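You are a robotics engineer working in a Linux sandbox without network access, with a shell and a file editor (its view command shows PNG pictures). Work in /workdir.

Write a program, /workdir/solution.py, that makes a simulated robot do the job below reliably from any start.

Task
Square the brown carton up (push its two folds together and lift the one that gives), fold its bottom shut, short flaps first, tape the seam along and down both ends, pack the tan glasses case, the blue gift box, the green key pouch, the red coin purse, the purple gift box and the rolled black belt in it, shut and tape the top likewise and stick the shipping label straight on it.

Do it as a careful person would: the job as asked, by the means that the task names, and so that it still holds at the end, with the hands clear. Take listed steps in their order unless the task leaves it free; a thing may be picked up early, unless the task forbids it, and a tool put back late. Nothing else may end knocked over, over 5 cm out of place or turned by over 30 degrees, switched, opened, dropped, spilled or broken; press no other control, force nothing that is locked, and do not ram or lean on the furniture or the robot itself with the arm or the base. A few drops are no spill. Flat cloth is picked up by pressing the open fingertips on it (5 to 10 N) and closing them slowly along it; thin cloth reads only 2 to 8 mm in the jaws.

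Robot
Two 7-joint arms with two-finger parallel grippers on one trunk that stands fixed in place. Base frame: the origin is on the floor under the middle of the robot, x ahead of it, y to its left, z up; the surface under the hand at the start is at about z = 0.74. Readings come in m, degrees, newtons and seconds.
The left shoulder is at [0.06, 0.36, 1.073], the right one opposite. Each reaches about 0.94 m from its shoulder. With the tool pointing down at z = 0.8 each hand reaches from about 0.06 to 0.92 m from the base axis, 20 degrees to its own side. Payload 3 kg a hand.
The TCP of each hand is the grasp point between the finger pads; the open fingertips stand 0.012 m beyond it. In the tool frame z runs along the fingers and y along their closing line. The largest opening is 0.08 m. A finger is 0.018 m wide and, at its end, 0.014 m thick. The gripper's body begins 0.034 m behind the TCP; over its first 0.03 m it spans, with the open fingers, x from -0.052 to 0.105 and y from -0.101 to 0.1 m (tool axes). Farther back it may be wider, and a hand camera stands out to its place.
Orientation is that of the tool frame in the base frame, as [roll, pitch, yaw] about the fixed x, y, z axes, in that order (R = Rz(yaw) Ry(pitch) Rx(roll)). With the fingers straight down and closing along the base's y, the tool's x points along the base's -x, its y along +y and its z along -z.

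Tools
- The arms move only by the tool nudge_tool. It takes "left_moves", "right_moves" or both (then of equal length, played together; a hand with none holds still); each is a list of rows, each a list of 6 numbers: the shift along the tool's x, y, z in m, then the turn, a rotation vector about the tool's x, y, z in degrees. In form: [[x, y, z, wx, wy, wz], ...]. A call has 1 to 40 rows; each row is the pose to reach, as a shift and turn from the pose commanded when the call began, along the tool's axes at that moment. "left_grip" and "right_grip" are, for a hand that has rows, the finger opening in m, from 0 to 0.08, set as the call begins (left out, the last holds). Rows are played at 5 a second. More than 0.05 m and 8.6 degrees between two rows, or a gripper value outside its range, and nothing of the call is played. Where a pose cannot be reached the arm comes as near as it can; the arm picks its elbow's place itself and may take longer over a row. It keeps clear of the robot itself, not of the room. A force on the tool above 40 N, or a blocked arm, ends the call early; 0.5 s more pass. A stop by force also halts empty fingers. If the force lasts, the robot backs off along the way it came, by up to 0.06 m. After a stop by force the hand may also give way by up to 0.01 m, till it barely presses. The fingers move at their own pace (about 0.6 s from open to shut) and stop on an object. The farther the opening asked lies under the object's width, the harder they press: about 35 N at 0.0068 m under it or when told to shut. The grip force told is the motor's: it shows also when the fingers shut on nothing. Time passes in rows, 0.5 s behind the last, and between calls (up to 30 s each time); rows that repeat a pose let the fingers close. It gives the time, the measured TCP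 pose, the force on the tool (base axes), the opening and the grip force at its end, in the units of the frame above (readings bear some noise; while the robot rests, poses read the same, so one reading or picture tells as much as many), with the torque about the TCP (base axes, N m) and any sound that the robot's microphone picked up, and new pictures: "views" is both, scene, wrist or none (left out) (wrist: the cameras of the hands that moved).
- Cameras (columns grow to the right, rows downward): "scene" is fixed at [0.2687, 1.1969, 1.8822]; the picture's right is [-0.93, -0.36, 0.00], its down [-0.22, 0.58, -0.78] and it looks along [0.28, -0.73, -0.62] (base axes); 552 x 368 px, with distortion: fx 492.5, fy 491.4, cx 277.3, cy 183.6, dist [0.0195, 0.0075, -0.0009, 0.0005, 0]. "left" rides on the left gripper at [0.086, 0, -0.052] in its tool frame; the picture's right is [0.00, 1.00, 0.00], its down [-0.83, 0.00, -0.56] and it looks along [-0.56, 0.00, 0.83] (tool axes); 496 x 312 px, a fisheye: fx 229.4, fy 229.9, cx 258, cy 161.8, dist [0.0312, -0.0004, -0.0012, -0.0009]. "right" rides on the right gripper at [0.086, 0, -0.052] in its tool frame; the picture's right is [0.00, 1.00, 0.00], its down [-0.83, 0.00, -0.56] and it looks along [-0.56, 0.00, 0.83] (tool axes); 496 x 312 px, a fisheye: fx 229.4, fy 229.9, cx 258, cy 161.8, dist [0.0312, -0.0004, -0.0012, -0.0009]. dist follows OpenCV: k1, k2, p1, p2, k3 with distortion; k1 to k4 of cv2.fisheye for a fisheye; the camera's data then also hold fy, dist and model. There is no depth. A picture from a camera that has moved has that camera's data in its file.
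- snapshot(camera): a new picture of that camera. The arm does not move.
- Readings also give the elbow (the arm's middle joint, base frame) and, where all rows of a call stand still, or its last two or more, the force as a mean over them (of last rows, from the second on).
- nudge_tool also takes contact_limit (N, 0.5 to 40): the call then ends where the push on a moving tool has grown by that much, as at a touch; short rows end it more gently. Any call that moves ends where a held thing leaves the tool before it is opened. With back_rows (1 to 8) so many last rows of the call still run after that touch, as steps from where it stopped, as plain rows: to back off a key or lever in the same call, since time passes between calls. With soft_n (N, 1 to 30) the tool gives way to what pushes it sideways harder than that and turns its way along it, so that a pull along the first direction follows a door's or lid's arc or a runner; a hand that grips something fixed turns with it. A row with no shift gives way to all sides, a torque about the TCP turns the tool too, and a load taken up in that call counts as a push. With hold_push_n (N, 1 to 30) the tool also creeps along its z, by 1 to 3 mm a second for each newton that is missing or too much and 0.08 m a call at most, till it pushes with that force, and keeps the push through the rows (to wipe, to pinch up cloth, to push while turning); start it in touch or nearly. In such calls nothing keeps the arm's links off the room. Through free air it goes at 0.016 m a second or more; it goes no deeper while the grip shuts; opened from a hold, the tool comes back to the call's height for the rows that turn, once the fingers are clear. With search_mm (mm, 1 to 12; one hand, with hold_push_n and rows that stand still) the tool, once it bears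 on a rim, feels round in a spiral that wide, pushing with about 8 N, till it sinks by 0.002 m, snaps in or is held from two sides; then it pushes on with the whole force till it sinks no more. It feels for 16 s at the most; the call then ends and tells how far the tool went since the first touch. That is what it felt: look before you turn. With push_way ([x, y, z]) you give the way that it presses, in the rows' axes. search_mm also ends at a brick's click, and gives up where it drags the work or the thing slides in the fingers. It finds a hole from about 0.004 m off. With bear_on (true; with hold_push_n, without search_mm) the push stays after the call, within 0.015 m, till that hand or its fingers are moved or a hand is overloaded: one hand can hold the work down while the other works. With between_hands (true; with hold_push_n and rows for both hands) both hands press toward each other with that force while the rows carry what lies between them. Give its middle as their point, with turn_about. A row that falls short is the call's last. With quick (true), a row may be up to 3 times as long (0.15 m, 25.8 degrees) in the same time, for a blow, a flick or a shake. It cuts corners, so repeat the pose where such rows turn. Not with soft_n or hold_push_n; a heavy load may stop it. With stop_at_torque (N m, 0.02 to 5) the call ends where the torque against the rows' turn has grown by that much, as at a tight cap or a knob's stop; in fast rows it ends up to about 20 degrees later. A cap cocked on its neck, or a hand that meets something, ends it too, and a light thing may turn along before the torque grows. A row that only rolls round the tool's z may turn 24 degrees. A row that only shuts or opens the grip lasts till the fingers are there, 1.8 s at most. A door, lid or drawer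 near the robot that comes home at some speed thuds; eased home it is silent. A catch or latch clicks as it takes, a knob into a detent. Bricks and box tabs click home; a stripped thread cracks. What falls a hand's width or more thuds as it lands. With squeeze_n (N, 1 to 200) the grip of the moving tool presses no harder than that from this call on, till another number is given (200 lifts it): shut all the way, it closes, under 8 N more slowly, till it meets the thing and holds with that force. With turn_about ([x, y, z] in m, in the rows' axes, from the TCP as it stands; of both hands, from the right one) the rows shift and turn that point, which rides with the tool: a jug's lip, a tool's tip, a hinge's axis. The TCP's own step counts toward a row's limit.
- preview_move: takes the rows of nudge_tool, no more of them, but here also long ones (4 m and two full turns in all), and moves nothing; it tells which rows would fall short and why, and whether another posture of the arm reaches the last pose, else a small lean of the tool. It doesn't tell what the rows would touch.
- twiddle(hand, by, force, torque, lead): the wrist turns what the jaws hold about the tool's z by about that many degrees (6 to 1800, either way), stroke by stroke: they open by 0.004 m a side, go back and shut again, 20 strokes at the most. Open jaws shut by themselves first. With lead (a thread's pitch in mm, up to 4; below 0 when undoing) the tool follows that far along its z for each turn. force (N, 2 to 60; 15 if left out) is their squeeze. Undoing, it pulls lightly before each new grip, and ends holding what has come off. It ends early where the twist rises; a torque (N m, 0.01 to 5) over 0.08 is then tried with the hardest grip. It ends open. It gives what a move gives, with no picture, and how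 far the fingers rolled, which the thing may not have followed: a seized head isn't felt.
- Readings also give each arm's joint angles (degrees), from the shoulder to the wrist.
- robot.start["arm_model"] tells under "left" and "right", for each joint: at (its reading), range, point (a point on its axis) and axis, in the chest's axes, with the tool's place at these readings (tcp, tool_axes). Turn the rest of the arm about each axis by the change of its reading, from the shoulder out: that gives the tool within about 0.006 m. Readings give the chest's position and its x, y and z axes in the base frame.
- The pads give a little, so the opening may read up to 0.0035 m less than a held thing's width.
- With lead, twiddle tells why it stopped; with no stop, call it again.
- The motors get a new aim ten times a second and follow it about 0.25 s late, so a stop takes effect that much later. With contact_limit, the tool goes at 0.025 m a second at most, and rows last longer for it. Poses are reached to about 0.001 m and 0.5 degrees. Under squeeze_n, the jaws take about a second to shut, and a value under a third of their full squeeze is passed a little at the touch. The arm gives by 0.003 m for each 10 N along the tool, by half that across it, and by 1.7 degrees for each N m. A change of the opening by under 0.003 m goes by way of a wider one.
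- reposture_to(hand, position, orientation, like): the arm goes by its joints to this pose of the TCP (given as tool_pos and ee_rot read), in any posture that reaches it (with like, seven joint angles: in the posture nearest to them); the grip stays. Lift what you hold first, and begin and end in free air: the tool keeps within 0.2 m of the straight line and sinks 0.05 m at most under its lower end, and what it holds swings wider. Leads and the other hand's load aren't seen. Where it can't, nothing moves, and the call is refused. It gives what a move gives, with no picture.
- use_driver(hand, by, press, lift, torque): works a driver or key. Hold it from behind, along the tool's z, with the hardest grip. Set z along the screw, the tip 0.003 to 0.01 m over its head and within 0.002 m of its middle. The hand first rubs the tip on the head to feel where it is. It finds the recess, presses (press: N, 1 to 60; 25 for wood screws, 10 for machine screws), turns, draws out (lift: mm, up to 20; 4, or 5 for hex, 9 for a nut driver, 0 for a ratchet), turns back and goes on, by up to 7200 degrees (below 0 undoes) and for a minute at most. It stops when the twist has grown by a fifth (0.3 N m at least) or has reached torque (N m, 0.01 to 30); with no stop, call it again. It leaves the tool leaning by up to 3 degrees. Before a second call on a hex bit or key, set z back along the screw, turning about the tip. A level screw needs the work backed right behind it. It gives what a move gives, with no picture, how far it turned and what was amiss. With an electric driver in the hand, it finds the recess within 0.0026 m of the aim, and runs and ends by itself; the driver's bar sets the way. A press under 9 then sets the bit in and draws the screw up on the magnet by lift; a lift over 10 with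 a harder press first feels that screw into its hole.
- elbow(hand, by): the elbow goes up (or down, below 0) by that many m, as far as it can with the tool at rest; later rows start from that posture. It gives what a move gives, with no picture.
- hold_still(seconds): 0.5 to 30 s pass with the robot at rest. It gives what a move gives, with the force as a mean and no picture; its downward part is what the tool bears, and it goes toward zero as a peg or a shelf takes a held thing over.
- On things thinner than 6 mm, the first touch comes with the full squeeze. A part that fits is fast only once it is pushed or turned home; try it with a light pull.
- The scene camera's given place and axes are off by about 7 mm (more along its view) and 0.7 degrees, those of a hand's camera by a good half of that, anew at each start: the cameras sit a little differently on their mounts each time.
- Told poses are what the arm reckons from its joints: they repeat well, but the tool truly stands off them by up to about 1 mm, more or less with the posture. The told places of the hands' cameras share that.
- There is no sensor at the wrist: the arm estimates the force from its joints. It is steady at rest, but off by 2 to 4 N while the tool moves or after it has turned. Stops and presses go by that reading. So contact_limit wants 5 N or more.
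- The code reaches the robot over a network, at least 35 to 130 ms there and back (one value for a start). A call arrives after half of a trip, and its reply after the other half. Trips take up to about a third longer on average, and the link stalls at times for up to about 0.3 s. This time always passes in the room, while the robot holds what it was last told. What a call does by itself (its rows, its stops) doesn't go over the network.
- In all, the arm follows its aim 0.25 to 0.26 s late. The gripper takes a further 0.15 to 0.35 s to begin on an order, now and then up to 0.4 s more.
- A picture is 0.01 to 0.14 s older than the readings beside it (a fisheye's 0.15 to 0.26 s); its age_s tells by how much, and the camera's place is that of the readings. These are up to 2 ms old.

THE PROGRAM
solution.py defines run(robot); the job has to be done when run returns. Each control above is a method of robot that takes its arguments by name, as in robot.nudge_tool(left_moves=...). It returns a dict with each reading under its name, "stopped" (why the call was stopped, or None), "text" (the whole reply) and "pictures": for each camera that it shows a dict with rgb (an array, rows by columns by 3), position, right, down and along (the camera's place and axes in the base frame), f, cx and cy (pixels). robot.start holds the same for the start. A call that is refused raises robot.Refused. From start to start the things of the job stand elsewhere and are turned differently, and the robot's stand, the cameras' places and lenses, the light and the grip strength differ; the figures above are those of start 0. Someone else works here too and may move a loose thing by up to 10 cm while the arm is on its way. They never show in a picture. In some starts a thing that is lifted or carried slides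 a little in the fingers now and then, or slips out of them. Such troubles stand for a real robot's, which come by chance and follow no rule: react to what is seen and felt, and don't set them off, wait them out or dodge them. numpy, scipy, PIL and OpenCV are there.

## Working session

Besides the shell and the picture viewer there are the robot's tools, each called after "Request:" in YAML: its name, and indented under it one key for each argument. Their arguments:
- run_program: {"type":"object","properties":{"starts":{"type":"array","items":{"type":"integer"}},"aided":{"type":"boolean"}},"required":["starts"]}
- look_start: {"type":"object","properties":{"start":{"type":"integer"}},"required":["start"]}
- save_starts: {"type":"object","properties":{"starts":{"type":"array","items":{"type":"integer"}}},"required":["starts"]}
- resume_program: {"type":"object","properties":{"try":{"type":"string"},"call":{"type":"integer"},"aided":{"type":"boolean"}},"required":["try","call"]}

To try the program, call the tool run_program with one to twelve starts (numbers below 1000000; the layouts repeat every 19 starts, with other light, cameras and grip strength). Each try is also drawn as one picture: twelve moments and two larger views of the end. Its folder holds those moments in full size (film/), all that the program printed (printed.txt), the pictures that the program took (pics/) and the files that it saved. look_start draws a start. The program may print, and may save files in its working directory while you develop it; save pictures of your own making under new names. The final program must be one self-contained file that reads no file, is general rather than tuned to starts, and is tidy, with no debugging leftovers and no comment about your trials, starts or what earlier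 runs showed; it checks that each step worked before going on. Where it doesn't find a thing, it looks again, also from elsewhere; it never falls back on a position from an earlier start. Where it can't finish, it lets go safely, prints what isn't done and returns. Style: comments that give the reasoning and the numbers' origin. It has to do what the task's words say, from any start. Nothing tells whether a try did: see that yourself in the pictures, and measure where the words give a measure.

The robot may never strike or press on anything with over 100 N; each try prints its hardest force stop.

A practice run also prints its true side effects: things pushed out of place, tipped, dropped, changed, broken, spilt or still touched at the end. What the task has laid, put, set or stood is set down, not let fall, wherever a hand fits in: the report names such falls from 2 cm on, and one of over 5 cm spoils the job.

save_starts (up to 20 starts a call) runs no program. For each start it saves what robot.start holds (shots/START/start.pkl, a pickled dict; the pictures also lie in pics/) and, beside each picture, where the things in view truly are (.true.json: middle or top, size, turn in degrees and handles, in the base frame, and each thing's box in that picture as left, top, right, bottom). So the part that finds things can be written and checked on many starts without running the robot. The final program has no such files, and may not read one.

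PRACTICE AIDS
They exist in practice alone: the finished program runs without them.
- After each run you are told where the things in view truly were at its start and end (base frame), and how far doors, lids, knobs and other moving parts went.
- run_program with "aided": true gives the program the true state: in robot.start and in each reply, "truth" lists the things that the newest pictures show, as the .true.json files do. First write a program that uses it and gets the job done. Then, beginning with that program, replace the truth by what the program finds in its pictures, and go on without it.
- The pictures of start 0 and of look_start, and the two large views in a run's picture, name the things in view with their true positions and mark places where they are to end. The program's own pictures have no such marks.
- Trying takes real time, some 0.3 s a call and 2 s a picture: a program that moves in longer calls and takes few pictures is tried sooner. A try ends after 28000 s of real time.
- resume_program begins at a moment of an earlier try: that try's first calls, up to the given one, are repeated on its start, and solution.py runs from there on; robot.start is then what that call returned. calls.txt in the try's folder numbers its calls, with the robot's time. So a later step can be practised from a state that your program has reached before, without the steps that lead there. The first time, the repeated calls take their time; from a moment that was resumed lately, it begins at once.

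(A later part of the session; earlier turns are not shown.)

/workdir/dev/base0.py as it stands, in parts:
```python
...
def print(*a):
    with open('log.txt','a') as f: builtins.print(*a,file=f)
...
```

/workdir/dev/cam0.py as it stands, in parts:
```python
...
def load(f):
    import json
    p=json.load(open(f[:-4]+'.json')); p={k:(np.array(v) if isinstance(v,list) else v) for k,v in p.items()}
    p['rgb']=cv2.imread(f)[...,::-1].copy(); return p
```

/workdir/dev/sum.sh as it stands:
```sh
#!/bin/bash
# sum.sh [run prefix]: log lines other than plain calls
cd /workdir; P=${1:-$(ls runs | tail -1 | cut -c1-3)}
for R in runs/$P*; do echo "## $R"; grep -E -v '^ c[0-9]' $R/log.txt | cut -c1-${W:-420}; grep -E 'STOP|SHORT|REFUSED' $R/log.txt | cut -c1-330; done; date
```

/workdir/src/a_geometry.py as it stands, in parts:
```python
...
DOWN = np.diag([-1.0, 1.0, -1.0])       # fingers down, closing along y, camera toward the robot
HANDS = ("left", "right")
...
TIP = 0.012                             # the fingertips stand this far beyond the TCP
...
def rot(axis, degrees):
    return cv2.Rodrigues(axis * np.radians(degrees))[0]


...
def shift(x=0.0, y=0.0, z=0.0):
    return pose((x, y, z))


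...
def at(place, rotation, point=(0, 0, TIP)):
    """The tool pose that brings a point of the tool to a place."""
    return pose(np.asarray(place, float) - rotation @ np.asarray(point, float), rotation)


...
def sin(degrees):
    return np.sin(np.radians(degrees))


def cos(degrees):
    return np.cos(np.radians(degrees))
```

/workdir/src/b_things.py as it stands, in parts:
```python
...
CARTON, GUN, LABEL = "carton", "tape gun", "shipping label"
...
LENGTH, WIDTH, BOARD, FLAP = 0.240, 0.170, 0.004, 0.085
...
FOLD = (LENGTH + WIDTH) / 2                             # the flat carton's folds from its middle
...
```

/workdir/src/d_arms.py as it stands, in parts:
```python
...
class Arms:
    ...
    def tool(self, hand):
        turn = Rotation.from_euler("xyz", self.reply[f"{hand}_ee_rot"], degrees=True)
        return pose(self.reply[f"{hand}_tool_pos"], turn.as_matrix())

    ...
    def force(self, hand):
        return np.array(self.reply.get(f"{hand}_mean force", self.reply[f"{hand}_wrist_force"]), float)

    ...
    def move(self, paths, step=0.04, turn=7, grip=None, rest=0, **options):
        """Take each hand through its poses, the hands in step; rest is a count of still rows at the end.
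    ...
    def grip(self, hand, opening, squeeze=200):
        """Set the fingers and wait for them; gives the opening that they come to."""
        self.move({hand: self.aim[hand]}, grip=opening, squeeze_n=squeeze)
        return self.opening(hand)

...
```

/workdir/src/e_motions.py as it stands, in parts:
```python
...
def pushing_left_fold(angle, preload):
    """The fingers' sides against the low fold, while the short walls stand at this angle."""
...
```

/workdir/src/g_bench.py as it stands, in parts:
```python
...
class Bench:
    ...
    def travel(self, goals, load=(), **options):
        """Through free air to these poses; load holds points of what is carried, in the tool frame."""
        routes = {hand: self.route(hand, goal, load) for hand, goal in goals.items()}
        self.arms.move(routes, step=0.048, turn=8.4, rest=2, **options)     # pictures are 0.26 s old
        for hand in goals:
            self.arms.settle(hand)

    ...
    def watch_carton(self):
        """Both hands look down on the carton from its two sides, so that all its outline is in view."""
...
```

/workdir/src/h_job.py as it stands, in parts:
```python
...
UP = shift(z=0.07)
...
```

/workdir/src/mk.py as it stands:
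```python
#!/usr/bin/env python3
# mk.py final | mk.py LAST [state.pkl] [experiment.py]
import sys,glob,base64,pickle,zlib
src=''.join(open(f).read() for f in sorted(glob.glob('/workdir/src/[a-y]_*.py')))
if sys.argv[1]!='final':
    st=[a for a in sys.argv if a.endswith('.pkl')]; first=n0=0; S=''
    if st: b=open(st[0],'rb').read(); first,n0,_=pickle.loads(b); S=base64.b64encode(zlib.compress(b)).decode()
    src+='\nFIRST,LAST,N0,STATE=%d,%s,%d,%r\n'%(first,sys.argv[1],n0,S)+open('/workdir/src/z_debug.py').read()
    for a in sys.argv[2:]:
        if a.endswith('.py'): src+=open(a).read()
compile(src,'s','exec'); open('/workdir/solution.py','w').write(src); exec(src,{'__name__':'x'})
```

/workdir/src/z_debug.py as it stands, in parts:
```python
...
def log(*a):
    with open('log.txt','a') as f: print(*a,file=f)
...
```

```bash
cd /workdir && for s in 110 115 118; do echo "## $s"; sed -n '/STEP 2/,$p' runs/038_start$s/log.txt | cut -c1-260 | head -20; done; ls runs/014* runs/015* 2>/dev/null | head; cat runs/014_start2/printed.txt 2>/dev/null | cut -c1-200 | head -40; cat dev/e5.py
```

```text
## 110
STEP 2 square the carton up @19
 c20 t38 |L 597 190 1040 F[2 0 2] w80.1 |R 596 -190 1040 F[-2 -1 -1] w80.1 
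 c21 snap left lw=2 lbf=0 bw=178 bbf=0 ltf=0 fbf=0 btf=0
 c22 snap right lw=2 lbf=0 bw=178 bbf=0 ltf=0 fbf=0 btf=0
LOC carton (626 -1 1.1) err(-0 -1 0) off 0 f0.88
 c23 t44 |L 623 222 824 F[1 1 5] w69.9 |R 630 -180 835 F[-1  1 -1] w69.9 
 c24 t45 |L 623 222 824 F[1 1 5] w39.9 
 c25 t47 |L 623 223 755 F[2 0 3] w39.9 |R 630 -180 766 F[-2 -1 -1] w69.9 
 c26 t48 |L 624 214 755 F[ 1 13  3] w40.2 |R 630 -174 766 F[ -1 -15   0] w72.6 
 c27 t52 |L 624 213 754 F[2 4 4] w40.2 |R 634 -166 862 F[-2 -6  1] w71.1  STOP stopped in row 16 (left hand): the force on the tool passed its limit at 41 N (the readings are from after the stop); the commanded pose is now the measured one
TROUBLE a move was stopped: stopped in row 16 (left hand): the force on the tool passed its limit at 41 N (the readings are from after the stop); the commanded pose is now the measured one
EXC      ^^^^^^^^^^^^^^^^^^^^^^^^^^^^^^^^^^^^^^^^^^^^^^^^^^^^^^^^^^^^^^^^^^
  File "solution.py", line 583, in move
    return any(self.play(rows[first:first + 40], options) for first in range(0, len(rows), 40))
  File "solution.py", line 583, in <genexpr>
    return any(self.play(rows[first:first + 40], options) for first in range(0, len(rows), 40))
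               ~~~~~~~~~^^^^^^^^^^^^^^^^^^^^^^^^^^^^^^^^^
  File "solution.py", line 599, in play
    raise Trouble(f"a move was stopped: {stopped}")
<run_path>.Trouble: a move was stopped: stopped in row 16 (left hand): the force on the tool passed its limit at 41 N (the readings are from after the stop); the commanded pose is now the measured one
## 115
STEP 2 square the carton up @41
 c42 t91 |L 594 230 1039 F[3 1 7] w79.6 |R 595 -150 1039 F[ 0  1 -1] w79.9 
 c43 snap left lw=2 lbf=0 rbf=0 bw=178 bbf=0 ltf=0 fbf=0
 c44 snap right lw=2 lbf=0 rbf=0 bw=178 bbf=0 ltf=0 fbf=0
LOC carton (625 41 1.1) err(0 1 0) off 0 f0.94
 c45 t97 |L 620 264 824 F[ 3  0 10] w69.5 |R 628 -139 835 F[-1  0 -2] w69.8 
 c46 t98 |L 620 264 824 F[3 0 9] w39.6 
 c47 t100 |L 621 264 756 F[4 1 9] w39.6 |R 629 -139 766 F[-2  0 -2] w69.8 
 c48 t101 |L 621 256 755 F[ 2 16  9] w39.6 |R 629 -132 765 F[ -1 -14  -1] w71.6 
 c49 t104 |L 623 254 755 F[3 5 7] w39.6 |R 632 -127 849 F[-1 -2 -2] w70.6  STOP stopped in row 15 (left hand): the force on the tool passed its limit at 40 N (the readings are from after the stop); the commanded pose is now the measured one
TROUBLE a move was stopped: stopped in row 15 (left hand): the force on the tool passed its limit at 40 N (the readings are from after the stop); the commanded pose is now the measured one
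EXC      ^^^^^^^^^^^^^^^^^^^^^^^^^^^^^^^^^^^^^^^^^^^^^^^^^^^^^^^^^^^^^^^^^^
  File "solution.py", line 583, in move
    return any(self.play(rows[first:first + 40], options) for first in range(0, len(rows), 40))
  File "solution.py", line 583, in <genexpr>
    return any(self.play(rows[first:first + 40], options) for first in range(0, len(rows), 40))
               ~~~~~~~~~^^^^^^^^^^^^^^^^^^^^^^^^^^^^^^^^^
  File "solution.py", line 599, in play
    raise Trouble(f"a move was stopped: {stopped}")
<run_path>.Trouble: a move was stopped: stopped in row 15 (left hand): the force on the tool passed its limit at 40 N (the readings are from after the stop); the commanded pose is now the measured one
## 118
STEP 2 square the carton up @36
 c37 t74 |L 590 419 1040 F[ 0 -1 -2] w80.1 |R 590 38 1040 F[ 4  2 -1] w80.1 
 c38 snap left lw=2 lbf=0 bw=178 bbf=0 ltf=0 fbf=0 btf=0
 c39 snap right lw=2 lbf=0 bw=178 bbf=0 ltf=0 fbf=0 btf=0
LOC carton (620 228 1.0) err(0 1 0) off 0 f0.93
 c40 t79 |L 615 453 825 F[ 0 -1 -3] w69.9 |R 622 49 836 F[-1  0  1] w69.9 
 c41 t80 |L 615 453 825 F[ 0 -1 -3] w39.9 
 c42 t82 |L 616 452 755 F[-1 -2 -4] w39.9 |R 623 49 766 F[-1  1  0] w69.9 
 c43 t83 |L 616 443 756 F[-1 13 -3] w39.9 |R 625 56 764 F[ -1 -14   2] w72.0 
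 c44 t87 |L 616 440 755 F[ 0 -1 -3] w39.9 |R 630 64 856 F[0 0 0] w80.1  STOP stopped in row 16 (right hand): the force on the tool passed its limit at 41 N (the readings are from after the stop); the commanded pose is now the measured one
TROUBLE a move was stopped: stopped in row 16 (right hand): the force on the tool passed its limit at 41 N (the readings are from after the stop); the commanded pose is now the measured one
EXC     ^^^^^^^^^^^^^^^^^^^^^^^^^^^^^^^^^^^^^^^^^^^^^^^^^^^^^^^^^^^^^^^^^^
  File "solution.py", line 583, in move
    return any(self.play(rows[first:first + 40], options) for first in range(0, len(rows), 40))
  File "solution.py", line 583, in <genexpr>
    return any(self.play(rows[first:first + 40], options) for first in range(0, len(rows), 40))
               ~~~~~~~~~^^^^^^^^^^^^^^^^^^^^^^^^^^^^^^^^^
  File "solution.py", line 599, in play
    raise Trouble(f"a move was stopped: {stopped}")
<run_path>.Trouble: a move was stopped: stopped in row 16 (right hand): the force on the tool passed its limit at 41 N (the readings are from after the stop); the commanded pose is now the measured one
runs/014_start15:
calls.txt
film
film.png
h1.pkl
h2.pkl
h3.pkl
h4.pkl
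log.txt
pics
def run(robot):
    b=Bot(robot); w=0.07; B=0.170
    b.cmd['right']=pose([0,0,-0.0045])@b.cmd['right']
    tip=np.array([0,w/2,0.012]); p0=(b.cmd['right']@np.r_[tip,1])[:3]; th0=np.radians(95.7); ey=rot(Z,-4)@Y
    def P(th,lift=0):
        t=np.radians(th); al=np.pi-t; tilt=min(35,np.degrees(al-np.arcsin(0.058*np.sin(al)/w)))
        R=rot(X,tilt)@DOWN
        return pose(p0-ey*B*(np.cos(t)-np.cos(th0))+Z*(B*(np.sin(t)-np.sin(th0))+lift)-R@tip,R)
    p=96
    for th in(115,135,150,135,120,105,90):
        b.go(right=[P(a,0 if th>p else 0.005) for a in np.linspace(p,th,6)[1:]]); p=th; b.rep(str(th),'R'); tr(b,('left',),('right wall','front bottom'))
    b.go(right=pose([0,0,0.05])@b.cmd['right'],step=0.01); tr(b,('left',),('right wall','front bottom'))
    robot.hold_still(seconds=10); tr(b,('left',),('right wall','front bottom'))
```

```bash
cd /workdir && cat runs/014_start2/log.txt | cut -c1-240 | head -40; ls runs | head -40; grep -n "^def\|^class" dev/off.py; cat dev/mont.py dev/last.sh dev/crop.py; python3 - <<'E'
import json
t=json.load(open('/workdir/shots/2/pics/000_scene.true.json')) if __import__('os').path.exists('/workdir/shots/2/pics/000_scene.true.json') else None
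import glob; print(glob.glob('/workdir/shots/2/*')+glob.glob('/workdir/shots/2/pics/*'))
for x in (t if isinstance(t,list) else t.get('things',t)): print(json.dumps(x)[:420])
E
```

```text
press  |L 490 25 1030 F[ 0 -3  3] w80.0 |R 738 -130 765 F[-2  1  4] w80.0
slid  |L 490 25 1030 F[ 0 -3  3] w80.0 |R 621 -130 765 F[2 2 3] w80.0
   TRUTH brown carton inside [0.607, 0.039, 0.828] yaw -98.0 tilt None; back wall=178; left wall=2
down  |L 620 174 755 F[ 0 -7  7] w40.2 |R 620 -231 765 F[ 0  2 -1] w69.8
pre  |L 620 166 755 F[-2 14  8] w40.2 |R 622 -226 766 F[  1 -15  -1] w72.2
20  |L 621 162 755 F[-1 19 12] w40.2 |R 623 -222 817 F[  2 -19   3] w72.2
   TRUTH back wall=160.2; left wall=19.8
35  |L 620 146 755 F[-2 15 10] w40.2 |R 623 -214 854 F[  3 -13   5] w71.4
   TRUTH right wall=37.1; back wall=142.9; left wall=37.1
50  |L 620 127 754 F[-2 16 11] w40.2 |R 624 -206 887 F[  3 -13  12] w71.0
   TRUTH right wall=51.3; back wall=128.7; left wall=51.3
70  |L 622 94 757 F[ 2  7 12] w40.2 |R 621 -194 904 F[ 1 -8  0] w71.0
   TRUTH right wall=73; back wall=107; left wall=73
90  |L 620 73 755 F[ 0 -2  8] w40.2 |R 620 -192 908 F[ 1 -2  0] w70.2
   TRUTH right wall=95.2; left wall=95.2; back wall=84.8
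dn  |L 620 72 755 F[ 0 -2  7] w40.2 |R 620 -192 906 F[ 2 -1  2] w70.2
dn  |L 620 72 755 F[ 1 -2  7] w40.2 |R 621 -191 906 F[0 0 7] w70.6
dn  |L 620 72 755 F[ 1 -2  7] w40.2 |R 621 -191 905 F[ 0  1 14] w71.4
left off  |L 363 -12 940 F[1 0 2] w40.2 |R 621 -190 905 F[ 1  2 12] w71.8
   TRUTH right wall=95.7; back wall=84.3; front bottom flap=0.7
002_start2
003_start2
003_start3
004_start15
004_start2
005_start15
005_start2
006_start2
007_start15
008_start15
009_start15
010_start15
011_start2
012_start11
012_start18
013_start2
014_start15
014_start2
015_start2
016_start2
017_start2
018_start2
019_start2
020_start2
021_start2
022_start2
023_start2
024_start2
025_start2
026_start2
027_start2
028_start2
029_start2
030_start2
031_start2
032_start2
033_start2
034_start15
035_start4
037_start101
5:def loadpic(f):
9:def loadview(f,mounts,opening=0.08):
12:def truth(s):
20:def yaw_(T): return np.degrees(np.arctan2(T[1,0],T[0,0]))
21:def draw(view,items,sc=2):
27:def tile(ims,cols):
import sys,glob,numpy as np,cv2
# usage: mont.py out scale cols files...   (wrist pictures are turned upright)
out,sc,cols=sys.argv[1],float(sys.argv[2]),int(sys.argv[3]); ims=[]
for f in sys.argv[4:]:
    im=cv2.imread(f)
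    if ('_left' in f or '_right' in f) : im=im[::-1,::-1]
    im=cv2.resize(im,None,fx=sc,fy=sc,interpolation=cv2.INTER_CUBIC if sc>1 else cv2.INTER_AREA)
    cv2.putText(im,f.split('/')[-1][:-4],(5,16),0,0.55,(0,255,255),1,cv2.LINE_AA); ims.append(im)
H=max(i.shape[0] for i in ims);W=max(i.shape[1] for i in ims); rows=-(-len(ims)//cols)
M=np.zeros((rows*H,cols*W,3),np.uint8)
for k,im in enumerate(ims): M[k//cols*H:k//cols*H+im.shape[0],k%cols*W:k%cols*W+im.shape[1]]=im
cv2.imwrite(out,M)
#!/bin/bash
# last.sh npics scale cols
cd /workdir; R=$(ls -d runs/* | tail -1); cat $R/log.txt; tail -1 $R/calls.txt; python3 dev/mont.py v/a.png ${2:-0.8} ${3:-4} $(ls $R/pics/*.png | tail -${1:-4}); date
import cv2,sys,numpy as np,glob
# crop.py run cols size  n:x:y:r ...   (coordinates as in the montage at scale 1: wrist pictures turned 180)
R=sorted(glob.glob('runs/%s*'%sys.argv[1]))[-1]; cols=int(sys.argv[2]); S=int(sys.argv[3]); o=[]
for a in sys.argv[4:]:
    n,x,y,r=a.split(':'); x,y,r=int(x),int(y),int(r); f=glob.glob(R+'/pics/%s*.png'%n)[0]; im=cv2.imread(f)
    if 'scene' not in f: im=im[::-1,::-1]
    im=cv2.copyMakeBorder(im,r,r,r,r,0); o.append(cv2.resize(im[y:y+2*r,x:x+2*r],(S,S),interpolation=cv2.INTER_CUBIC))
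while len(o)%cols: o.append(o[0]*0)
cv2.imwrite('v/a.png',np.vstack([np.hstack(o[i:i+cols]) for i in range(0,len(o),cols)]))
['/workdir/shots/2/start.pkl', '/workdir/shots/2/pics', '/workdir/shots/2/pics/000_scene.png', '/workdir/shots/2/pics/000_left.json', '/workdir/shots/2/pics/000_left.png', '/workdir/shots/2/pics/000_scene.json', '/workdir/shots/2/pics/000_scene.true.json', '/workdir/shots/2/pics/000_right.true.json', '/workdir/shots/2/pics/000_right.png', '/workdir/shots/2/pics/000_left.true.json', '/workdir/shots/2/pics/000_right.json']
{"name": "brown carton", "centre": [0.738, 0.035, 0.742], "size": [0.24, 0.101, 0.004], "yaw": -90.0, "tilt": 0, "foot_top_z": [0.74, 0.743], "box": [252, 181, 323, 236]}
{"name": "tan glasses case", "centre": [0.737, 0.368, 0.756], "size": [0.134, 0.049, 0.032], "yaw": 106.0, "tilt": 0, "foot_top_z": [0.74, 0.772], "box": [206, 269, 251, 348]}
{"name": "brown carton inside", "top": [0.693, 0.035, 0.828], "size": [0.228, 0.158], "yaw": -90.0}
{"name": "blue gift box", "centre": [0.707, -0.547, 0.751], "size": [0.095, 0.058, 0.022], "yaw": -17.0, "tilt": 0, "foot_top_z": [0.74, 0.762], "box": [347, 69, 383, 90]}
{"name": "green key pouch", "centre": [0.595, -0.501, 0.751], "size": [0.084, 0.04, 0.022], "yaw": 97.0, "tilt": 0, "foot_top_z": [0.74, 0.762], "box": [389, 81, 397, 101]}
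{"name": "red coin purse", "centre": [0.735, 0.24, 0.752], "size": [0.074, 0.05, 0.024], "yaw": -167.0, "tilt": 0, "foot_top_z": [0.74, 0.764], "box": [238, 241, 281, 270]}
{"name": "purple gift box", "centre": [0.88, -0.517, 0.754], "size": [0.07, 0.045, 0.028], "yaw": 151.0, "tilt": 0, "foot_top_z": [0.74, 0.768], "box": [297, 65, 322, 83]}
{"name": "rolled black belt", "centre": [0.64, 0.277, 0.755], "size": [0.056, 0.056, 0.03], "yaw": 103.0, "tilt": 0, "foot_top_z": [0.74, 0.77], "box": [285, 266, 317, 301]}
{"name": "shipping label", "centre": [0.848, 0.3, 0.815], "size": [0.076, 0.114, 0.0], "yaw": -90.0, "tilt": 0, "foot_top_z": [0.814, 0.816], "box": [150, 217, 226, 263]}
{"name": "brown carton right bottom flap", "centre": [0.648, -0.17, 0.745], "handles": [[0.613, -0.143, 0.744]], "moves": "turns", "axis": [0.0, 1.0, -0.03], "pivot": [0.691, -0.17, 0.745], "now": -0.0, "shut_open": [90.0, 0.0]}
{"name": "brown carton back bottom flap", "centre": [0.644, -0.135, 0.752], "handles": [[0.609, -0.174, 0.752]], "moves": "turns", "axis": [0.0, -1.0, 0.0], "pivot": [0.687, -0.135, 0.752], "now": 0.0, "shut_open": [90.0, 0.0], "box": [323, 128, 380, 189]}
{"name": "brown carton left bottom flap", "centre": [0.648, 0.07, 0.749], "handles": [[0.613, 0.043, 0.75]], "moves": "turns", "axis": [0.0, -1.0, 0.03], "pivot": [0.691, 0.07, 0.749], "now": 0.0, "shut_open": [90.0, 0.0], "box": [297, 181, 357, 244]}
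{"name": "brown carton back wall", "centre": [0.738, -0.135, 0.752], "moves": "turns", "axis": [-1.0, 0.0, 0.0], "pivot": [0.738, -0.255, 0.75], "now": 178.0, "shut_open": [90.0, 0.0], "box": [281, 120, 348, 182]}
{"name": "brown carton front bottom flap", "centre": [0.644, 0.035, 0.742], "handles": [[0.609, 0.074, 0.742]], "moves": "turns", "axis": [0.0, 1.0, 0.0], "pivot": [0.687, 0.035, 0.742], "now": 0.0, "shut_open": [90.0, 0.0], "box": [299, 175, 365, 245]}
{"name": "red tape gun", "centre": [0.752, -0.35, 0.769], "size": [0.307, 0.125, 0.058], "yaw": 0.0, "tilt": 0, "foot_top_z": [0.74, 0.798], "handles": [[0.658, -0.367, 0.769]], "box": [289, 75, 391, 118]}
{"name": "brown carton left wall", "centre": [0.738, 0.07, 0.749], "moves": "turns", "axis": [-1.0, 0.0, 0.0], "pivot": [0.738, -0.015, 0.75], "now": 2.0, "shut_open": [90.0, 0.0], "box": [254, 172, 321, 233]}
```

```bash
cd /workdir && cat > dev/x1.py <<'E'

def ang(job):
    job.arms.robot.r.snapshot(camera='left'); job.arms.robot.n+=1
def walls(job,cam='right'):
    r=job.arms.robot.r.snapshot(camera=cam); job.arms.robot.n+=1
    return ' '.join('%s=%.1f'%(t['name'].split()[2],t['now']) for t in r['truth'] if t['name'].endswith('wall') and 'now' in t)
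def wall(job,cam='right'):
    r=job.arms.robot.r.snapshot(camera=cam); job.arms.robot.n+=1
    for t in r['truth']:
        if t['name'].endswith('wall') and 'now' in t: return 180-t['now'] if 'back' in t['name'] else t['now']
    return -1
def experiment(job):
    A=job.arms; job.watch_carton(); flat=job.places[CARTON]
    def R(angle,pre,dz,lean): return flat@at((0,WIDTH*(1-cos(angle))/2-FOLD+pre,BOARD+WIDTH*sin(angle)+dz),rot(X,lean)@DOWN,(0,-0.04,TIP))
    def L(angle,pre,dz): return shift(z=dz)@flat@pushing_left_fold(angle,pre)
    job.travel({'left':UP@L(2,-.008,0),'right':UP@R(2,-.008,0,8)},grip=0.08); A.grip('left',.04)
    for dz,lean,dl in [(-.0048,14,0),(-.0045,7,0),(-.003,8,0),(.003,8,0),(-.0015,8,.001),(.0015,8,.001),(0,8,.002),(0,8,-.001),(0,8,0)]:
        A.move({'left':L(2,-.008,dl),'right':R(2,-.008,dz,lean)},step=.02)
        f0=A.force('left')-A.force('right')
        A.move({'left':L(2,.003,dl),'right':R(2,.003,dz,lean)},step=.005)
        o=[]
        for pre in (.003,.006,.009,.012,.014):
            A.move({'left':L(8,pre,dl),'right':R(8,pre,dz,lean)},step=.005); a=wall(job)
            o.append('%.0fN:%.1f'%((A.force('left')-A.force('right')-f0)[1]/2,a))
            if a>6: break
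        A.move({'left':L(2,.003,dl),'right':R(2,.003,dz,lean)},step=.005)
        A.move({'left':L(2,-.008,dl),'right':R(2,-.008,dz,lean)},step=.005)
        log('TRIAL',dz,lean,dl,*o,'rest',wall(job))
E
src/mk.py 7 runs/038_start110/state_19.pkl dev/x1.py; ls runs/038_start110; head -3 runs/038_start110/calls.txt
```

```text
calls.txt
film
film.png
log.txt
pics
printed.txt
solution.py
state_0.pkl
state_19.pkl
state_9.pkl
1 3.0 s nudge_tool
2 3.0 s snapshot
3 3.3 s snapshot
```

Request:
resume_program:
  try: "038_start110"
  call: 19
  aided: true

```text
start 110: the program ran to its end; ended at 132 s after 140 calls; force stops 0; side effects: order carton back is still touched; picture: runs/039_start110/film.png
truly, at the start (base frame, m): brown carton middle [0.738, 0.085, 0.742], turned -90.0 degrees; tan glasses case middle [0.608, 0.483, 0.756], turned -77.0 degrees; brown carton inside top [0.693, 0.085, 0.828], turned -90.0 degrees; blue gift box middle [0.819, -0.485, 0.751], turned 177.0 degrees; green key pouch middle [0.603, -0.438, 0.751], turned 75.0 degrees; red coin purse middle [0.736, 0.469, 0.752], turned 40.0 degrees; purple gift box middle [0.919, -0.475, 0.754], turned -99.0 degrees; rolled black belt middle [0.61, 0.356, 0.755], turned -43.0 degrees; shipping label middle [0.848, 0.35, 0.815], turned -90.0 degrees; brown carton back bottom flap middle [0.644, -0.085, 0.752], turned to 0.0 degrees (shut 90.0, open 0.0); brown carton back wall middle [0.738, -0.085, 0.752], turned to 178.0 degrees (shut 90.0, open 0.0); red tape gun middle [0.752, -0.3, 0.769], turned 0.0 degrees; brown carton front bottom flap middle [0.644, 0.085, 0.742], turned to 0.0 degrees (shut 90.0, open 0.0); brown carton back top flap middle [0.832, -0.085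, 0.752], turned to 0.0 degrees (shut 90.0, open 0.0); brown carton left bottom flap middle [0.648, 0.12, 0.749], turned to 0.0 degrees (shut 90.0, open 0.0); brown carton left wall middle [0.738, 0.12, 0.749], turned to 2.0 degrees (shut 90.0, open 0.0)
truly, at the end (base frame, m): brown carton middle [0.626, 0.064, 0.746], turned -89.0 degrees; tan glasses case middle [0.608, 0.483, 0.756], turned -77.0 degrees; brown carton inside top [0.582, 0.06, 0.832], turned -89.0 degrees; blue gift box middle [0.819, -0.485, 0.751], turned 177.0 degrees; green key pouch middle [0.603, -0.438, 0.751], turned 75.0 degrees; red coin purse middle [0.736, 0.469, 0.752], turned 40.0 degrees; purple gift box middle [0.919, -0.475, 0.754], turned -99.0 degrees; rolled black belt middle [0.61, 0.356, 0.755], turned -43.0 degrees; shipping label middle [0.848, 0.35, 0.815], turned -90.0 degrees; brown carton back wall middle [0.63, -0.106, 0.75], turned to 178.0 degrees (shut 90.0, open 0.0); brown carton back bottom flap middle [0.536, -0.108, 0.75], turned to 0.3 degrees (shut 90.0, open 0.0); brown carton back top flap middle [0.724, -0.104, 0.75], turned to 0.1 degrees (shut 90.0, open 0.0); brown carton left wall middle [0.626, 0.099, 0.754], turned to 2.0 degrees (shut 90.0, open 0.0); brown carton left bottom flap middle [0.536, 0.097, 0.754], turned to 0.3 degrees (shut 90.0, open 0.0); brown carton left top flap middle [0.716, 0.101, 0.754], turned to 0.0 degrees (shut 90.0, open 0.0); brown carton front bottom flap middle [0.533, 0.062, 0.746], turned to 0.0 degrees (shut 90.0, open 0.0)
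truly, parts that move: brown carton back bottom flap turns from 90 (shut) to 0 (open) degrees: 0 at the start, 0 to 0.4 on the way, 0.3 at the end; brown carton back wall turns from 90 (shut) to 0 (open) degrees: 178 at the start, 177.9 to 178 on the way, 178 at the end; brown carton front bottom flap turns from 90 (shut) to 0 (open) degrees: 0 at the start, 0 to 0.1 on the way, 0 at the end; brown carton back top flap turns from 90 (shut) to 0 (open) degrees: 0 at the start, 0 to 0.1 on the way, 0.1 at the end; brown carton left bottom flap turns from 90 (shut) to 0 (open) degrees: 0 at the start, 0 to 0.3 on the way, 0.3 at the end; brown carton left wall turns from 90 (shut) to 0 (open) degrees: 2 at the start, 2 to 2.1 on the way, 2 at the end; brown carton left top flap turns from 90 (shut) to 0 (open) degrees: 0 at the start, 0 to 0 on the way, 0 at the end; brown carton front top flap turns from 90 (shut) to 0 (open) degrees: 0 at the start, 0 to 0.1 on the way, 0.1 at the end
```

```bash
cd /workdir && dev/sum.sh
```

```text
## runs/039_start110
LOC carton (626 -1 1.1) err(0 -1 0) off 0 f0.87
TRIAL -0.0048 14 0 7N:2.0 12N:2.0 19N:2.0 24N:2.0 28N:2.0 rest 2.0
TRIAL -0.0045 7 0 7N:2.0 13N:2.0 19N:2.0 24N:2.1 28N:2.1 rest 2.0
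TRIAL -0.003 8 0 5N:2.0 11N:2.0 17N:2.0 23N:2.1 27N:2.1 rest 2.0
TRIAL 0.003 8 0 1N:2.0 1N:2.0 1N:2.0 1N:2.0 1N:2.0 rest 2.0
TRIAL -0.0015 8 0.001 1N:2.0 0N:2.0 0N:2.0 0N:2.0 0N:2.0 rest 2.0
TRIAL 0.0015 8 0.001 1N:2.0 1N:2.0 1N:2.0 1N:2.0 2N:2.0 rest 2.0
TRIAL 0 8 0.002 1N:2.0 2N:2.0 2N:2.0 1N:2.0 1N:2.0 rest 2.0
TRIAL 0 8 -0.001 1N:2.0 0N:2.0 0N:2.0 0N:2.0 -0N:2.0 rest 2.0
TRIAL 0 8 0 -0N:2.0 -0N:2.0 -0N:2.0 -0N:2.0 -0N:2.0 rest 2.0
END @159
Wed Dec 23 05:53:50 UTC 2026
```

```bash
cd /workdir && for r in runs/00[2-9]* runs/01[0-3]*; do if grep -q "left wall=[1-9][0-9]" $r/log.txt $r/printed.txt 2>/dev/null; then echo $r; fi; done; cat dev/e3.py | head -50; cat runs/013_start2/log.txt 2>/dev/null| cut -c1-200 | head -30
```

```text
runs/005_start2
runs/006_start2
def run(robot):
    b=Bot(robot); x=0.738
    RR=rot(Z,-90)@DOWN
    b.rep('start')
    b.go(right=pose([0.712,-0.243,0.905],RR),step=0.01); b.rep()
    b.go(right=pose([0.712,-0.243,0.87],RR),contact_limit=15); b.rep('down')
    b.go(right=pose([0,0,-0.004])@b.cmd['right']); b.rep('press')
    b.go(left=[pose([0,0.04,0.02])@b.cmd['left'],pose([0.55,0.25,1.0],rot(Z,-45)@DOWN),look([0.62,-0.08,0.82],0.3,rot(Z,-20)@rot(Y,-35)@DOWN)],step=0.03); b.rep('left off')
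    tr(b,('left',),('wall','front bottom','right'))
    yB=-0.232; zB=0.744
    def P(th,r=0.135):
        t=np.radians(th); e=np.array([0,-np.cos(t),np.sin(t)]); n=np.array([0,-np.sin(t),-np.cos(t)])
        R=rot(X,np.interp(th,[90,150],[0,10]))@RR
        return pose(np.array([0.712,yB,zB])+r*e+0.003*n-R@np.array([0.009,0,0.012]),R)
    b.go(right=[P(a,0.122) for a in range(95,121,5)],step=0.01); b.rep('120','R'); tr(b,('left',),('wall',))
    b.go(right=[P(a,0.122) for a in range(125,151,5)],step=0.01); b.rep('150','R'); tr(b,('left',),('wall',))
    for th in (135,120,105,90,75):
        b.go(right=[P(th+10,0.125),P(th+5,0.125),P(th,0.125)],step=0.01); b.rep(str(th),'R'); tr(b,('left',),('wall',))
start  |L 712 31 757 F[1 5 0] w19.5 |R 712 -260 910 F[ 1  0 -2] w20.3
  |L 711 31 756 F[ 2  4 -1] w19.5 |R 712 -243 904 F[0 0 0] w20.3
down  |L 712 32 757 F[ 1  5 -2] w19.5 |R 712 -244 870 F[ 0 -4  2] w20.3
press  |L 712 32 757 F[ 1  5 -2] w19.5 |R 712 -244 866 F[ 2 -5  1] w20.3
left off  |L 451 -19 932 F[-1  6 -6] w19.5 |R 711 -242 866 F[0 0 1] w20.3
   TRUTH right wall=97.2; right bottom flap=0.2; right top flap=-0.1; back wall=82.8; front bottom flap=0.7
120  |R 711 -183 862 F[1 0 0] w19.9
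   TRUTH right wall=53.7; back wall=126.3
150  |R 712 -139 818 F[-1 -4  2] w19.9
   TRUTH right wall=39.5; back wall=140.5
135  |R 712 -156 844 F[1 0 0] w20.3
   TRUTH right wall=38.8; back wall=141.2
120  |R 712 -182 864 F[ 1  1 -1] w20.3
   TRUTH right wall=38.8; back wall=141.2
105  |R 711 -211 876 F[ 1  1 -1] w20.3
   TRUTH right wall=38.8; back wall=141.2
90  |R 712 -243 880 F[ 1  0 -2] w20.3
   TRUTH right wall=38.8; back wall=141.2
75  |R 712 -276 876 F[2 0 0] w20.3
   TRUTH right wall=38.8; back wall=141.2
```

```bash
cd /workdir && ls runs/039_start110/pics/*.png | head -22 | tr '\n' ' '; P=($(ls runs/039_start110/pics/*.png)); python3 dev/mont.py v/a.png 1.3 2 ${P[-43]} ${P[-44]} ${P[-38]} ${P[-34]}
```

```text
runs/039_start110/pics/024_right.png runs/039_start110/pics/027_left.png runs/039_start110/pics/028_right.png runs/039_start110/pics/036_right.png runs/039_start110/pics/038_right.png runs/039_start110/pics/040_right.png runs/039_start110/pics/042_right.png runs/039_start110/pics/044_right.png runs/039_start110/pics/048_right.png runs/039_start110/pics/052_right.png runs/039_start110/pics/055_right.png runs/039_start110/pics/057_right.png runs/039_start110/pics/059_right.png runs/039_start110/pics/061_right.png runs/039_start110/pics/065_right.png runs/039_start110/pics/069_right.png runs/039_start110/pics/071_right.png runs/039_start110/pics/074_right.png runs/039_start110/pics/076_right.png runs/039_start110/pics/078_right.png runs/039_start110/pics/081_right.png runs/039_start110/pics/086_right.png 
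```

View /workdir/v/a.png

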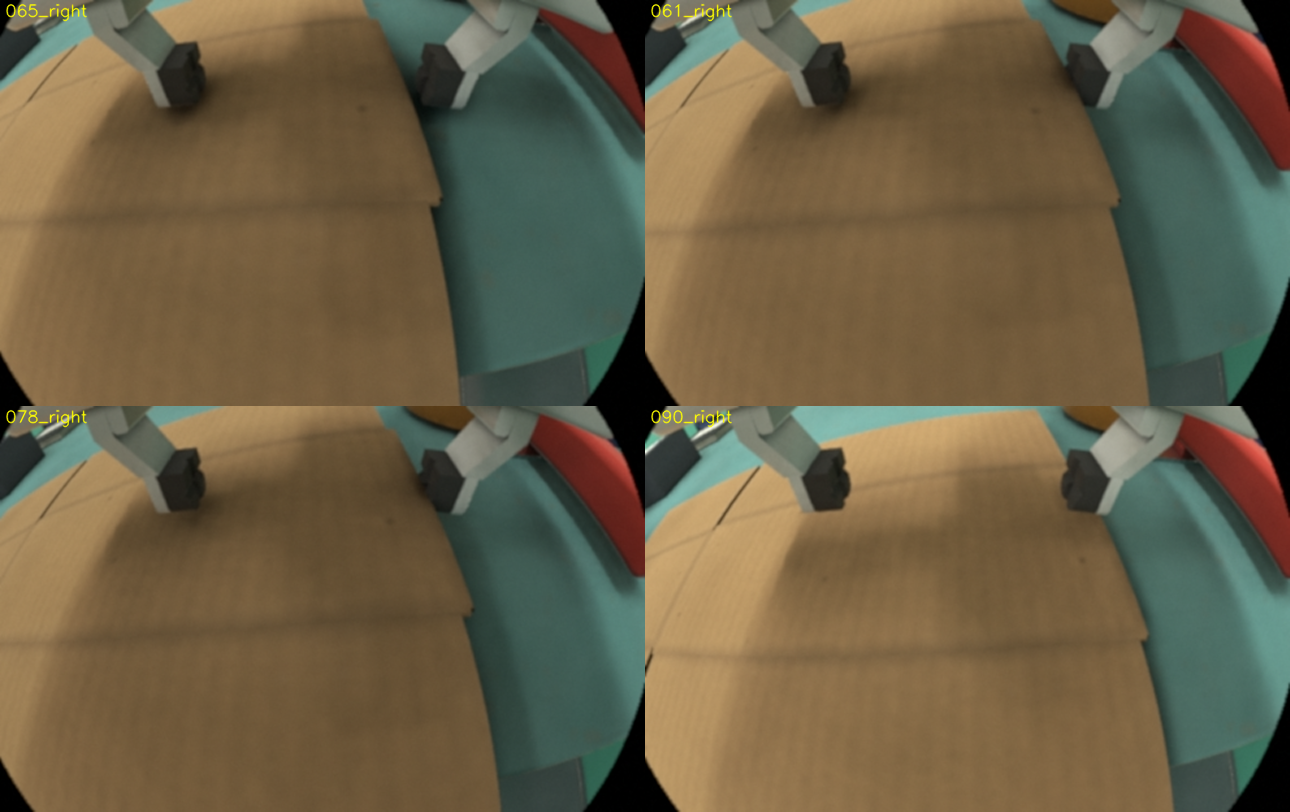

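```bash
cd /workdir && sed -n '/^def square/,/^def [a-r]/p;/^def run/,$p' runs/005_start2/solution.py | head -60; cut -c1-200 runs/005_start2/log.txt | head -30;  cut -c1-200 runs/004_start2/log.txt | head -20
```

```text
def square(b):
    RL=rot(X,-5)@rot(Z,-90)@DOWN; RR=rot(X,0)@rot(Z,-90)@DOWN
    def tl(p,R): return pose(np.array(p)-R@np.array([-0.009,0,0.012]),R)
    def tR(p,R): return pose(np.array(p)-R@np.array([0.009,0,0.012]),R)
    x=0.712
    b.go(left=tl([x,0.165,0.9],RL),right=tR([x,-0.262,0.9],RR),left_grip=0.02,right_grip=0.02); b.rep()
    b.go(left=tl([x,0.16,0.743],RL),right=tR([x,-0.259,0.743],RR),step=0.02); b.rep()
    b.go(left=tl([x,0.14,0.743],RL),contact_limit=12); b.rep()
    yl=(b.cmd['left']@[-0.009,0,0.012,1])[1]; print(yl)
    b.go(left=tl([x,yl-0.005,0.743],RL)); b.rep()
    tr(b,('left',),('wall',))
    def P(th):
        t=np.radians(th); d=0.166*(1-np.cos(t))
        return tl([x,yl-d-0.005,0.743+0.018*np.sin(np.radians(min(20,th/3)))],rot(X,-5-min(20,th/3))@rot(Z,-90)@DOWN),tR([x,-0.259,0.743+0.166*(np.sin(t)-0.035)],RR)
    p=2
    for th in (10,20,30,45,60,75):
        W=[P(a) for a in np.linspace(p,th,6)[1:]]; p=th
        b.go(left=[w[0] for w in W],right=[w[1] for w in W],step=0.01); b.rep(str(th))
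        tr(b,('scene',),('wall',))
NOSE=np.array([-0.196,-0.034,0])
def gun(b):
def run(robot):
    b=Bot(robot)
    k=robot.start['left_tool_pos'][1]
    if abs(k-0.2195)<1e-3: gun(b)
    if abs(k-0.1903)<1e-3: square(b)
  |L 712 174 912 F[ 0 -7  7] w19.5 |R 712 -271 912 F[ 2  4 -2] w20.3
  |L 712 170 754 F[ 0 -6  8] w19.5 |R 712 -269 755 F[1 4 0] w20.3
resync left stopped in row 1 (left hand): the force on the tool changed by as much [0.0053 0.2943]
  |L 713 155 754 F[ 0  2 -1] w19.5 |R 712 -274 755 F[ 1  3 -2] w20.3
0.14522737834537952
  |L 711 153 754 F[0 6 1] w19.5 |R 713 -275 755 F[0 0 0] w20.3
   TRUTH left wall=2; back wall=178
10  |L 712 152 754 F[ 0  6 -2] w19.5 |R 712 -277 778 F[ 2 -1 -1] w20.3
   TRUTH left wall=2; back wall=178
20  |L 712 148 754 F[ 0 11 -2] w19.5 |R 713 -278 806 F[ 1 -7  0] w20.3
   TRUTH left wall=2; back wall=178
resync right  [0.0147 0.878 ]
30  |L 712 140 754 F[ 2 18 -3] w19.5 |R 713 -283 833 F[  1 -15   2] w20.3
   TRUTH left wall=2; back wall=178
45  |L 712 111 755 F[ 1 12  0] w19.5 |R 713 -264 871 F[ 2 -7  8] w20.3
   TRUTH left wall=50.8; back wall=129.2
60  |L 711 72 756 F[ 1  4 -2] w19.5 |R 712 -260 893 F[2 0 2] w20.3
   TRUTH left wall=68.8; back wall=111.2
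75  |L 712 32 757 F[1 5 0] w19.5 |R 712 -260 910 F[ 1  0 -2] w20.3
   TRUTH left wall=84.6; back wall=95.4cut: runs/004_start2/log.txt: No such file or directory
```

```bash
cd /workdir && cat > dev/x1.py <<'E'

def wall(job,cam='right'):
    r=job.arms.robot.r.snapshot(camera=cam); job.arms.robot.n+=1
    for t in r['truth']:
        if t['name'].endswith('wall') and 'now' in t: return 180-t['now'] if 'back' in t['name'] else t['now']
    return -1
def experiment(job):
    A=job.arms; job.watch_carton(); flat=job.places[CARTON]
    def R(angle,pre,kind,lean,dz):
        p=(0,WIDTH*(1-cos(angle))/2-FOLD+pre,BOARD+WIDTH*sin(angle)+dz/1000)
        return flat@(at(p,rot(X,lean)@DOWN,(0,-0.04,TIP)) if kind=='p' else at(p,rot(X,lean)@rot(Z,90)@DOWN,(-.009,0,TIP)))
    def L(angle,pre,lean,z): return flat@at((0,FOLD-WIDTH*(1-cos(angle))/2-pre,z/1000),rot(X,-lean)@rot(Z,-90)@DOWN,(-.009,0,TIP))
    kind=None
    for l,r in [((10,3.4),('p',8,-3)),((10,5.4),('p',8,-3)),((3.5,1.8),('p',8,-3)),((10,4.4),('p',8,-1.5)),((10,3.4),('p',8,-1.5)),((10,5.4),('p',8,-1.5)),((3.5,1.8),('p',8,-1.5)),
                ((10,4.4),('s',10,-1.5)),((10,4.4),('s',-3.5,-6)),((10,4.4),('s',-12,-6)),((3.5,1.8),('s',-3.5,-6)),((10,4.4),('s',10,0)),((10,3.4),('s',10,0)),((10,5.4),('s',10,0)),((10,4.4),('p',8,0))]:
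        if r[0]!=kind:
            kind=r[0]; job.travel({'left':UP@L(2,-.012,*l),'right':UP@R(2,-.012,*r)},grip=0.04)
            if kind=='p': A.grip('right',.08)
        A.move({'left':L(2,-.012,*l),'right':R(2,-.012,*r)},step=.02)
        f0=A.force('left')-A.force('right')
        A.move({'left':L(2,.003,*l),'right':R(2,.003,*r)},step=.005)
        o=[]
        for pre in (.005,.010,.016):
            A.move({'left':[L(8,.003,*l)]*(pre<.006)+[L(8,pre,*l)],'right':[R(8,.003,*r)]*(pre<.006)+[R(8,pre,*r)]},step=.005); a=wall(job)
            o.append('%.0fN:%.1f'%((A.force('left')-A.force('right')-f0)[1]/2,a))
            if a>4: break
        o.append('dz %.1f %.1f'%tuple(1000*(A.tool(h)-A.aim[h])[2,3] for h in HANDS))
        A.move({'left':[L(8,.003,*l),L(2,.003,*l),L(2,-.012,*l)],'right':[R(8,.003,*r),R(2,.003,*r),R(2,-.012,*r)]},step=.005)
        log('TRIAL',l,r,*o,*(['rest',wall(job)] if a>3 else []))
E
src/mk.py 7 runs/038_start110/state_19.pkl dev/x1.py
```

```text
(no output)
```

Request:
resume_program:
  try: "038_start110"
  call: 19
  aided: true

```text
start 110: the program ran to its end; ended at 165 s after 128 calls; force stops 0; side effects: none; picture: runs/040_start110/film.png
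truly, at the start (base frame, m): brown carton middle [0.738, 0.085, 0.742], turned -90.0 degrees; tan glasses case middle [0.608, 0.483, 0.756], turned -77.0 degrees; brown carton inside top [0.693, 0.085, 0.828], turned -90.0 degrees; blue gift box middle [0.819, -0.485, 0.751], turned 177.0 degrees; green key pouch middle [0.603, -0.438, 0.751], turned 75.0 degrees; red coin purse middle [0.736, 0.469, 0.752], turned 40.0 degrees; purple gift box middle [0.919, -0.475, 0.754], turned -99.0 degrees; rolled black belt middle [0.61, 0.356, 0.755], turned -43.0 degrees; shipping label middle [0.848, 0.35, 0.815], turned -90.0 degrees; brown carton back bottom flap middle [0.644, -0.085, 0.752], turned to 0.0 degrees (shut 90.0, open 0.0); brown carton back wall middle [0.738, -0.085, 0.752], turned to 178.0 degrees (shut 90.0, open 0.0); red tape gun middle [0.752, -0.3, 0.769], turned 0.0 degrees; brown carton front bottom flap middle [0.644, 0.085, 0.742], turned to 0.0 degrees (shut 90.0, open 0.0); brown carton back top flap middle [0.832, -0.085, 0.752], turned to 0.0 degrees (shut 90.0, open 0.0); brown carton left bottom flap middle [0.648, 0.12, 0.749], turned to 0.0 degrees (shut 90.0, open 0.0); brown carton left wall middle [0.738, 0.12, 0.749], turned to 2.0 degrees (shut 90.0, open 0.0)
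truly, at the end (base frame, m): brown carton middle [0.622, 0.085, 0.742], turned -89.0 degrees; tan glasses case middle [0.608, 0.483, 0.756], turned -77.0 degrees; brown carton inside top [0.577, 0.084, 0.828], turned -89.0 degrees; blue gift box middle [0.819, -0.485, 0.751], turned 177.0 degrees; green key pouch middle [0.603, -0.438, 0.751], turned 75.0 degrees; red coin purse middle [0.736, 0.469, 0.752], turned 40.0 degrees; purple gift box middle [0.919, -0.475, 0.754], turned -99.0 degrees; rolled black belt middle [0.61, 0.356, 0.755], turned -43.0 degrees; shipping label middle [0.848, 0.35, 0.815], turned -90.0 degrees; brown carton back wall middle [0.626, -0.085, 0.752], turned to 178.0 degrees (shut 90.0, open 0.0); brown carton left wall middle [0.621, 0.12, 0.749], turned to 2.0 degrees (shut 90.0, open 0.0); brown carton back top flap middle [0.72, -0.082, 0.752], turned to 0.0 degrees (shut 90.0, open 0.0); brown carton back bottom flap middle [0.532, -0.087, 0.751], turned to 0.3 degrees (shut 90.0, open 0.0); brown carton left top flap middle [0.711, 0.122, 0.749], turned to 0.0 degrees (shut 90.0, open 0.0); brown carton left bottom flap middle [0.531, 0.118, 0.748], turned to 0.2 degrees (shut 90.0, open 0.0); brown carton front top flap middle [0.716, 0.087, 0.742], turned to 0.1 degrees (shut 90.0, open 0.0)
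truly, parts that move: brown carton back bottom flap turns from 90 (shut) to 0 (open) degrees: 0 at the start, 0 to 0.3 on the way, 0.3 at the end; brown carton back wall turns from 90 (shut) to 0 (open) degrees: 178 at the start, 171.4 to 178 on the way, 178 at the end; brown carton front bottom flap turns from 90 (shut) to 0 (open) degrees: 0 at the start, 0 to 0.1 on the way, 0.1 at the end; brown carton back top flap turns from 90 (shut) to 0 (open) degrees: 0 at the start, 0 to 0 on the way, 0 at the end; brown carton left bottom flap turns from 90 (shut) to 0 (open) degrees: 0 at the start, 0 to 0.3 on the way, 0.2 at the end; brown carton left wall turns from 90 (shut) to 0 (open) degrees: 2 at the start, 2 to 8.7 on the way, 2 at the end; brown carton left top flap turns from 90 (shut) to 0 (open) degrees: 0 at the start, 0 to 0 on the way, 0 at the end; brown carton front top flap turns from 90 (shut) to 0 (open) degrees: 0.1 at the start, 0.1 to 0.1 on the way, 0.1 at the end
```

```bash
cd /workdir && dev/sum.sh
```

```text
## runs/040_start110
LOC carton (627 -0 1.1) err(0 -0 0) off 0 f0.88
TRIAL (10, 3.4) ('p', 8, -3) 10N:2.0 19N:8.3 dz 0.2 -0.0 rest 2.0
TRIAL (10, 5.4) ('p', 8, -3) 10N:2.0 20N:2.0 30N:8.6 dz -0.6 1.0 rest 2.0
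TRIAL (3.5, 1.8) ('p', 8, -3) 11N:2.0 20N:8.1 dz -0.3 0.3 rest 2.0
TRIAL (10, 4.4) ('p', 8, -1.5) 9N:2.0 18N:8.2 dz 0.0 0.8 rest 2.0
TRIAL (10, 3.4) ('p', 8, -1.5) 11N:7.8 dz 0.2 -0.2 rest 2.0
TRIAL (10, 5.4) ('p', 8, -1.5) 13N:2.0 21N:8.2 dz -0.3 0.7 rest 2.0
TRIAL (3.5, 1.8) ('p', 8, -1.5) 11N:6.0 dz -0.1 -0.0 rest 2.0
TRIAL (10, 4.4) ('s', 10, -1.5) 9N:2.1 18N:7.9 dz -0.3 -0.1 rest 2.0
TRIAL (10, 4.4) ('s', -3.5, -6) 12N:2.0 21N:7.8 dz 0.2 -0.4 rest 2.0
TRIAL (10, 4.4) ('s', -12, -6) 11N:2.0 20N:2.0 32N:7.3 dz -0.1 -1.5 rest 2.0
TRIAL (3.5, 1.8) ('s', -3.5, -6) 12N:2.0 21N:7.7 dz 0.5 -1.1 rest 2.0
TRIAL (10, 4.4) ('s', 10, 0) 12N:2.0 21N:7.8 dz -0.5 0.2 rest 2.0
TRIAL (10, 3.4) ('s', 10, 0) 10N:2.9 18N:8.0 dz 0.6 0.5 rest 2.0
TRIAL (10, 5.4) ('s', 10, 0) 11N:2.0 20N:8.0 dz -0.8 0.6 rest 2.0
TRIAL (10, 4.4) ('p', 8, 0) 11N:4.0 20N:8.3 dz 0.1 0.3 rest 2.0
END @147
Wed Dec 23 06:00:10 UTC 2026
```

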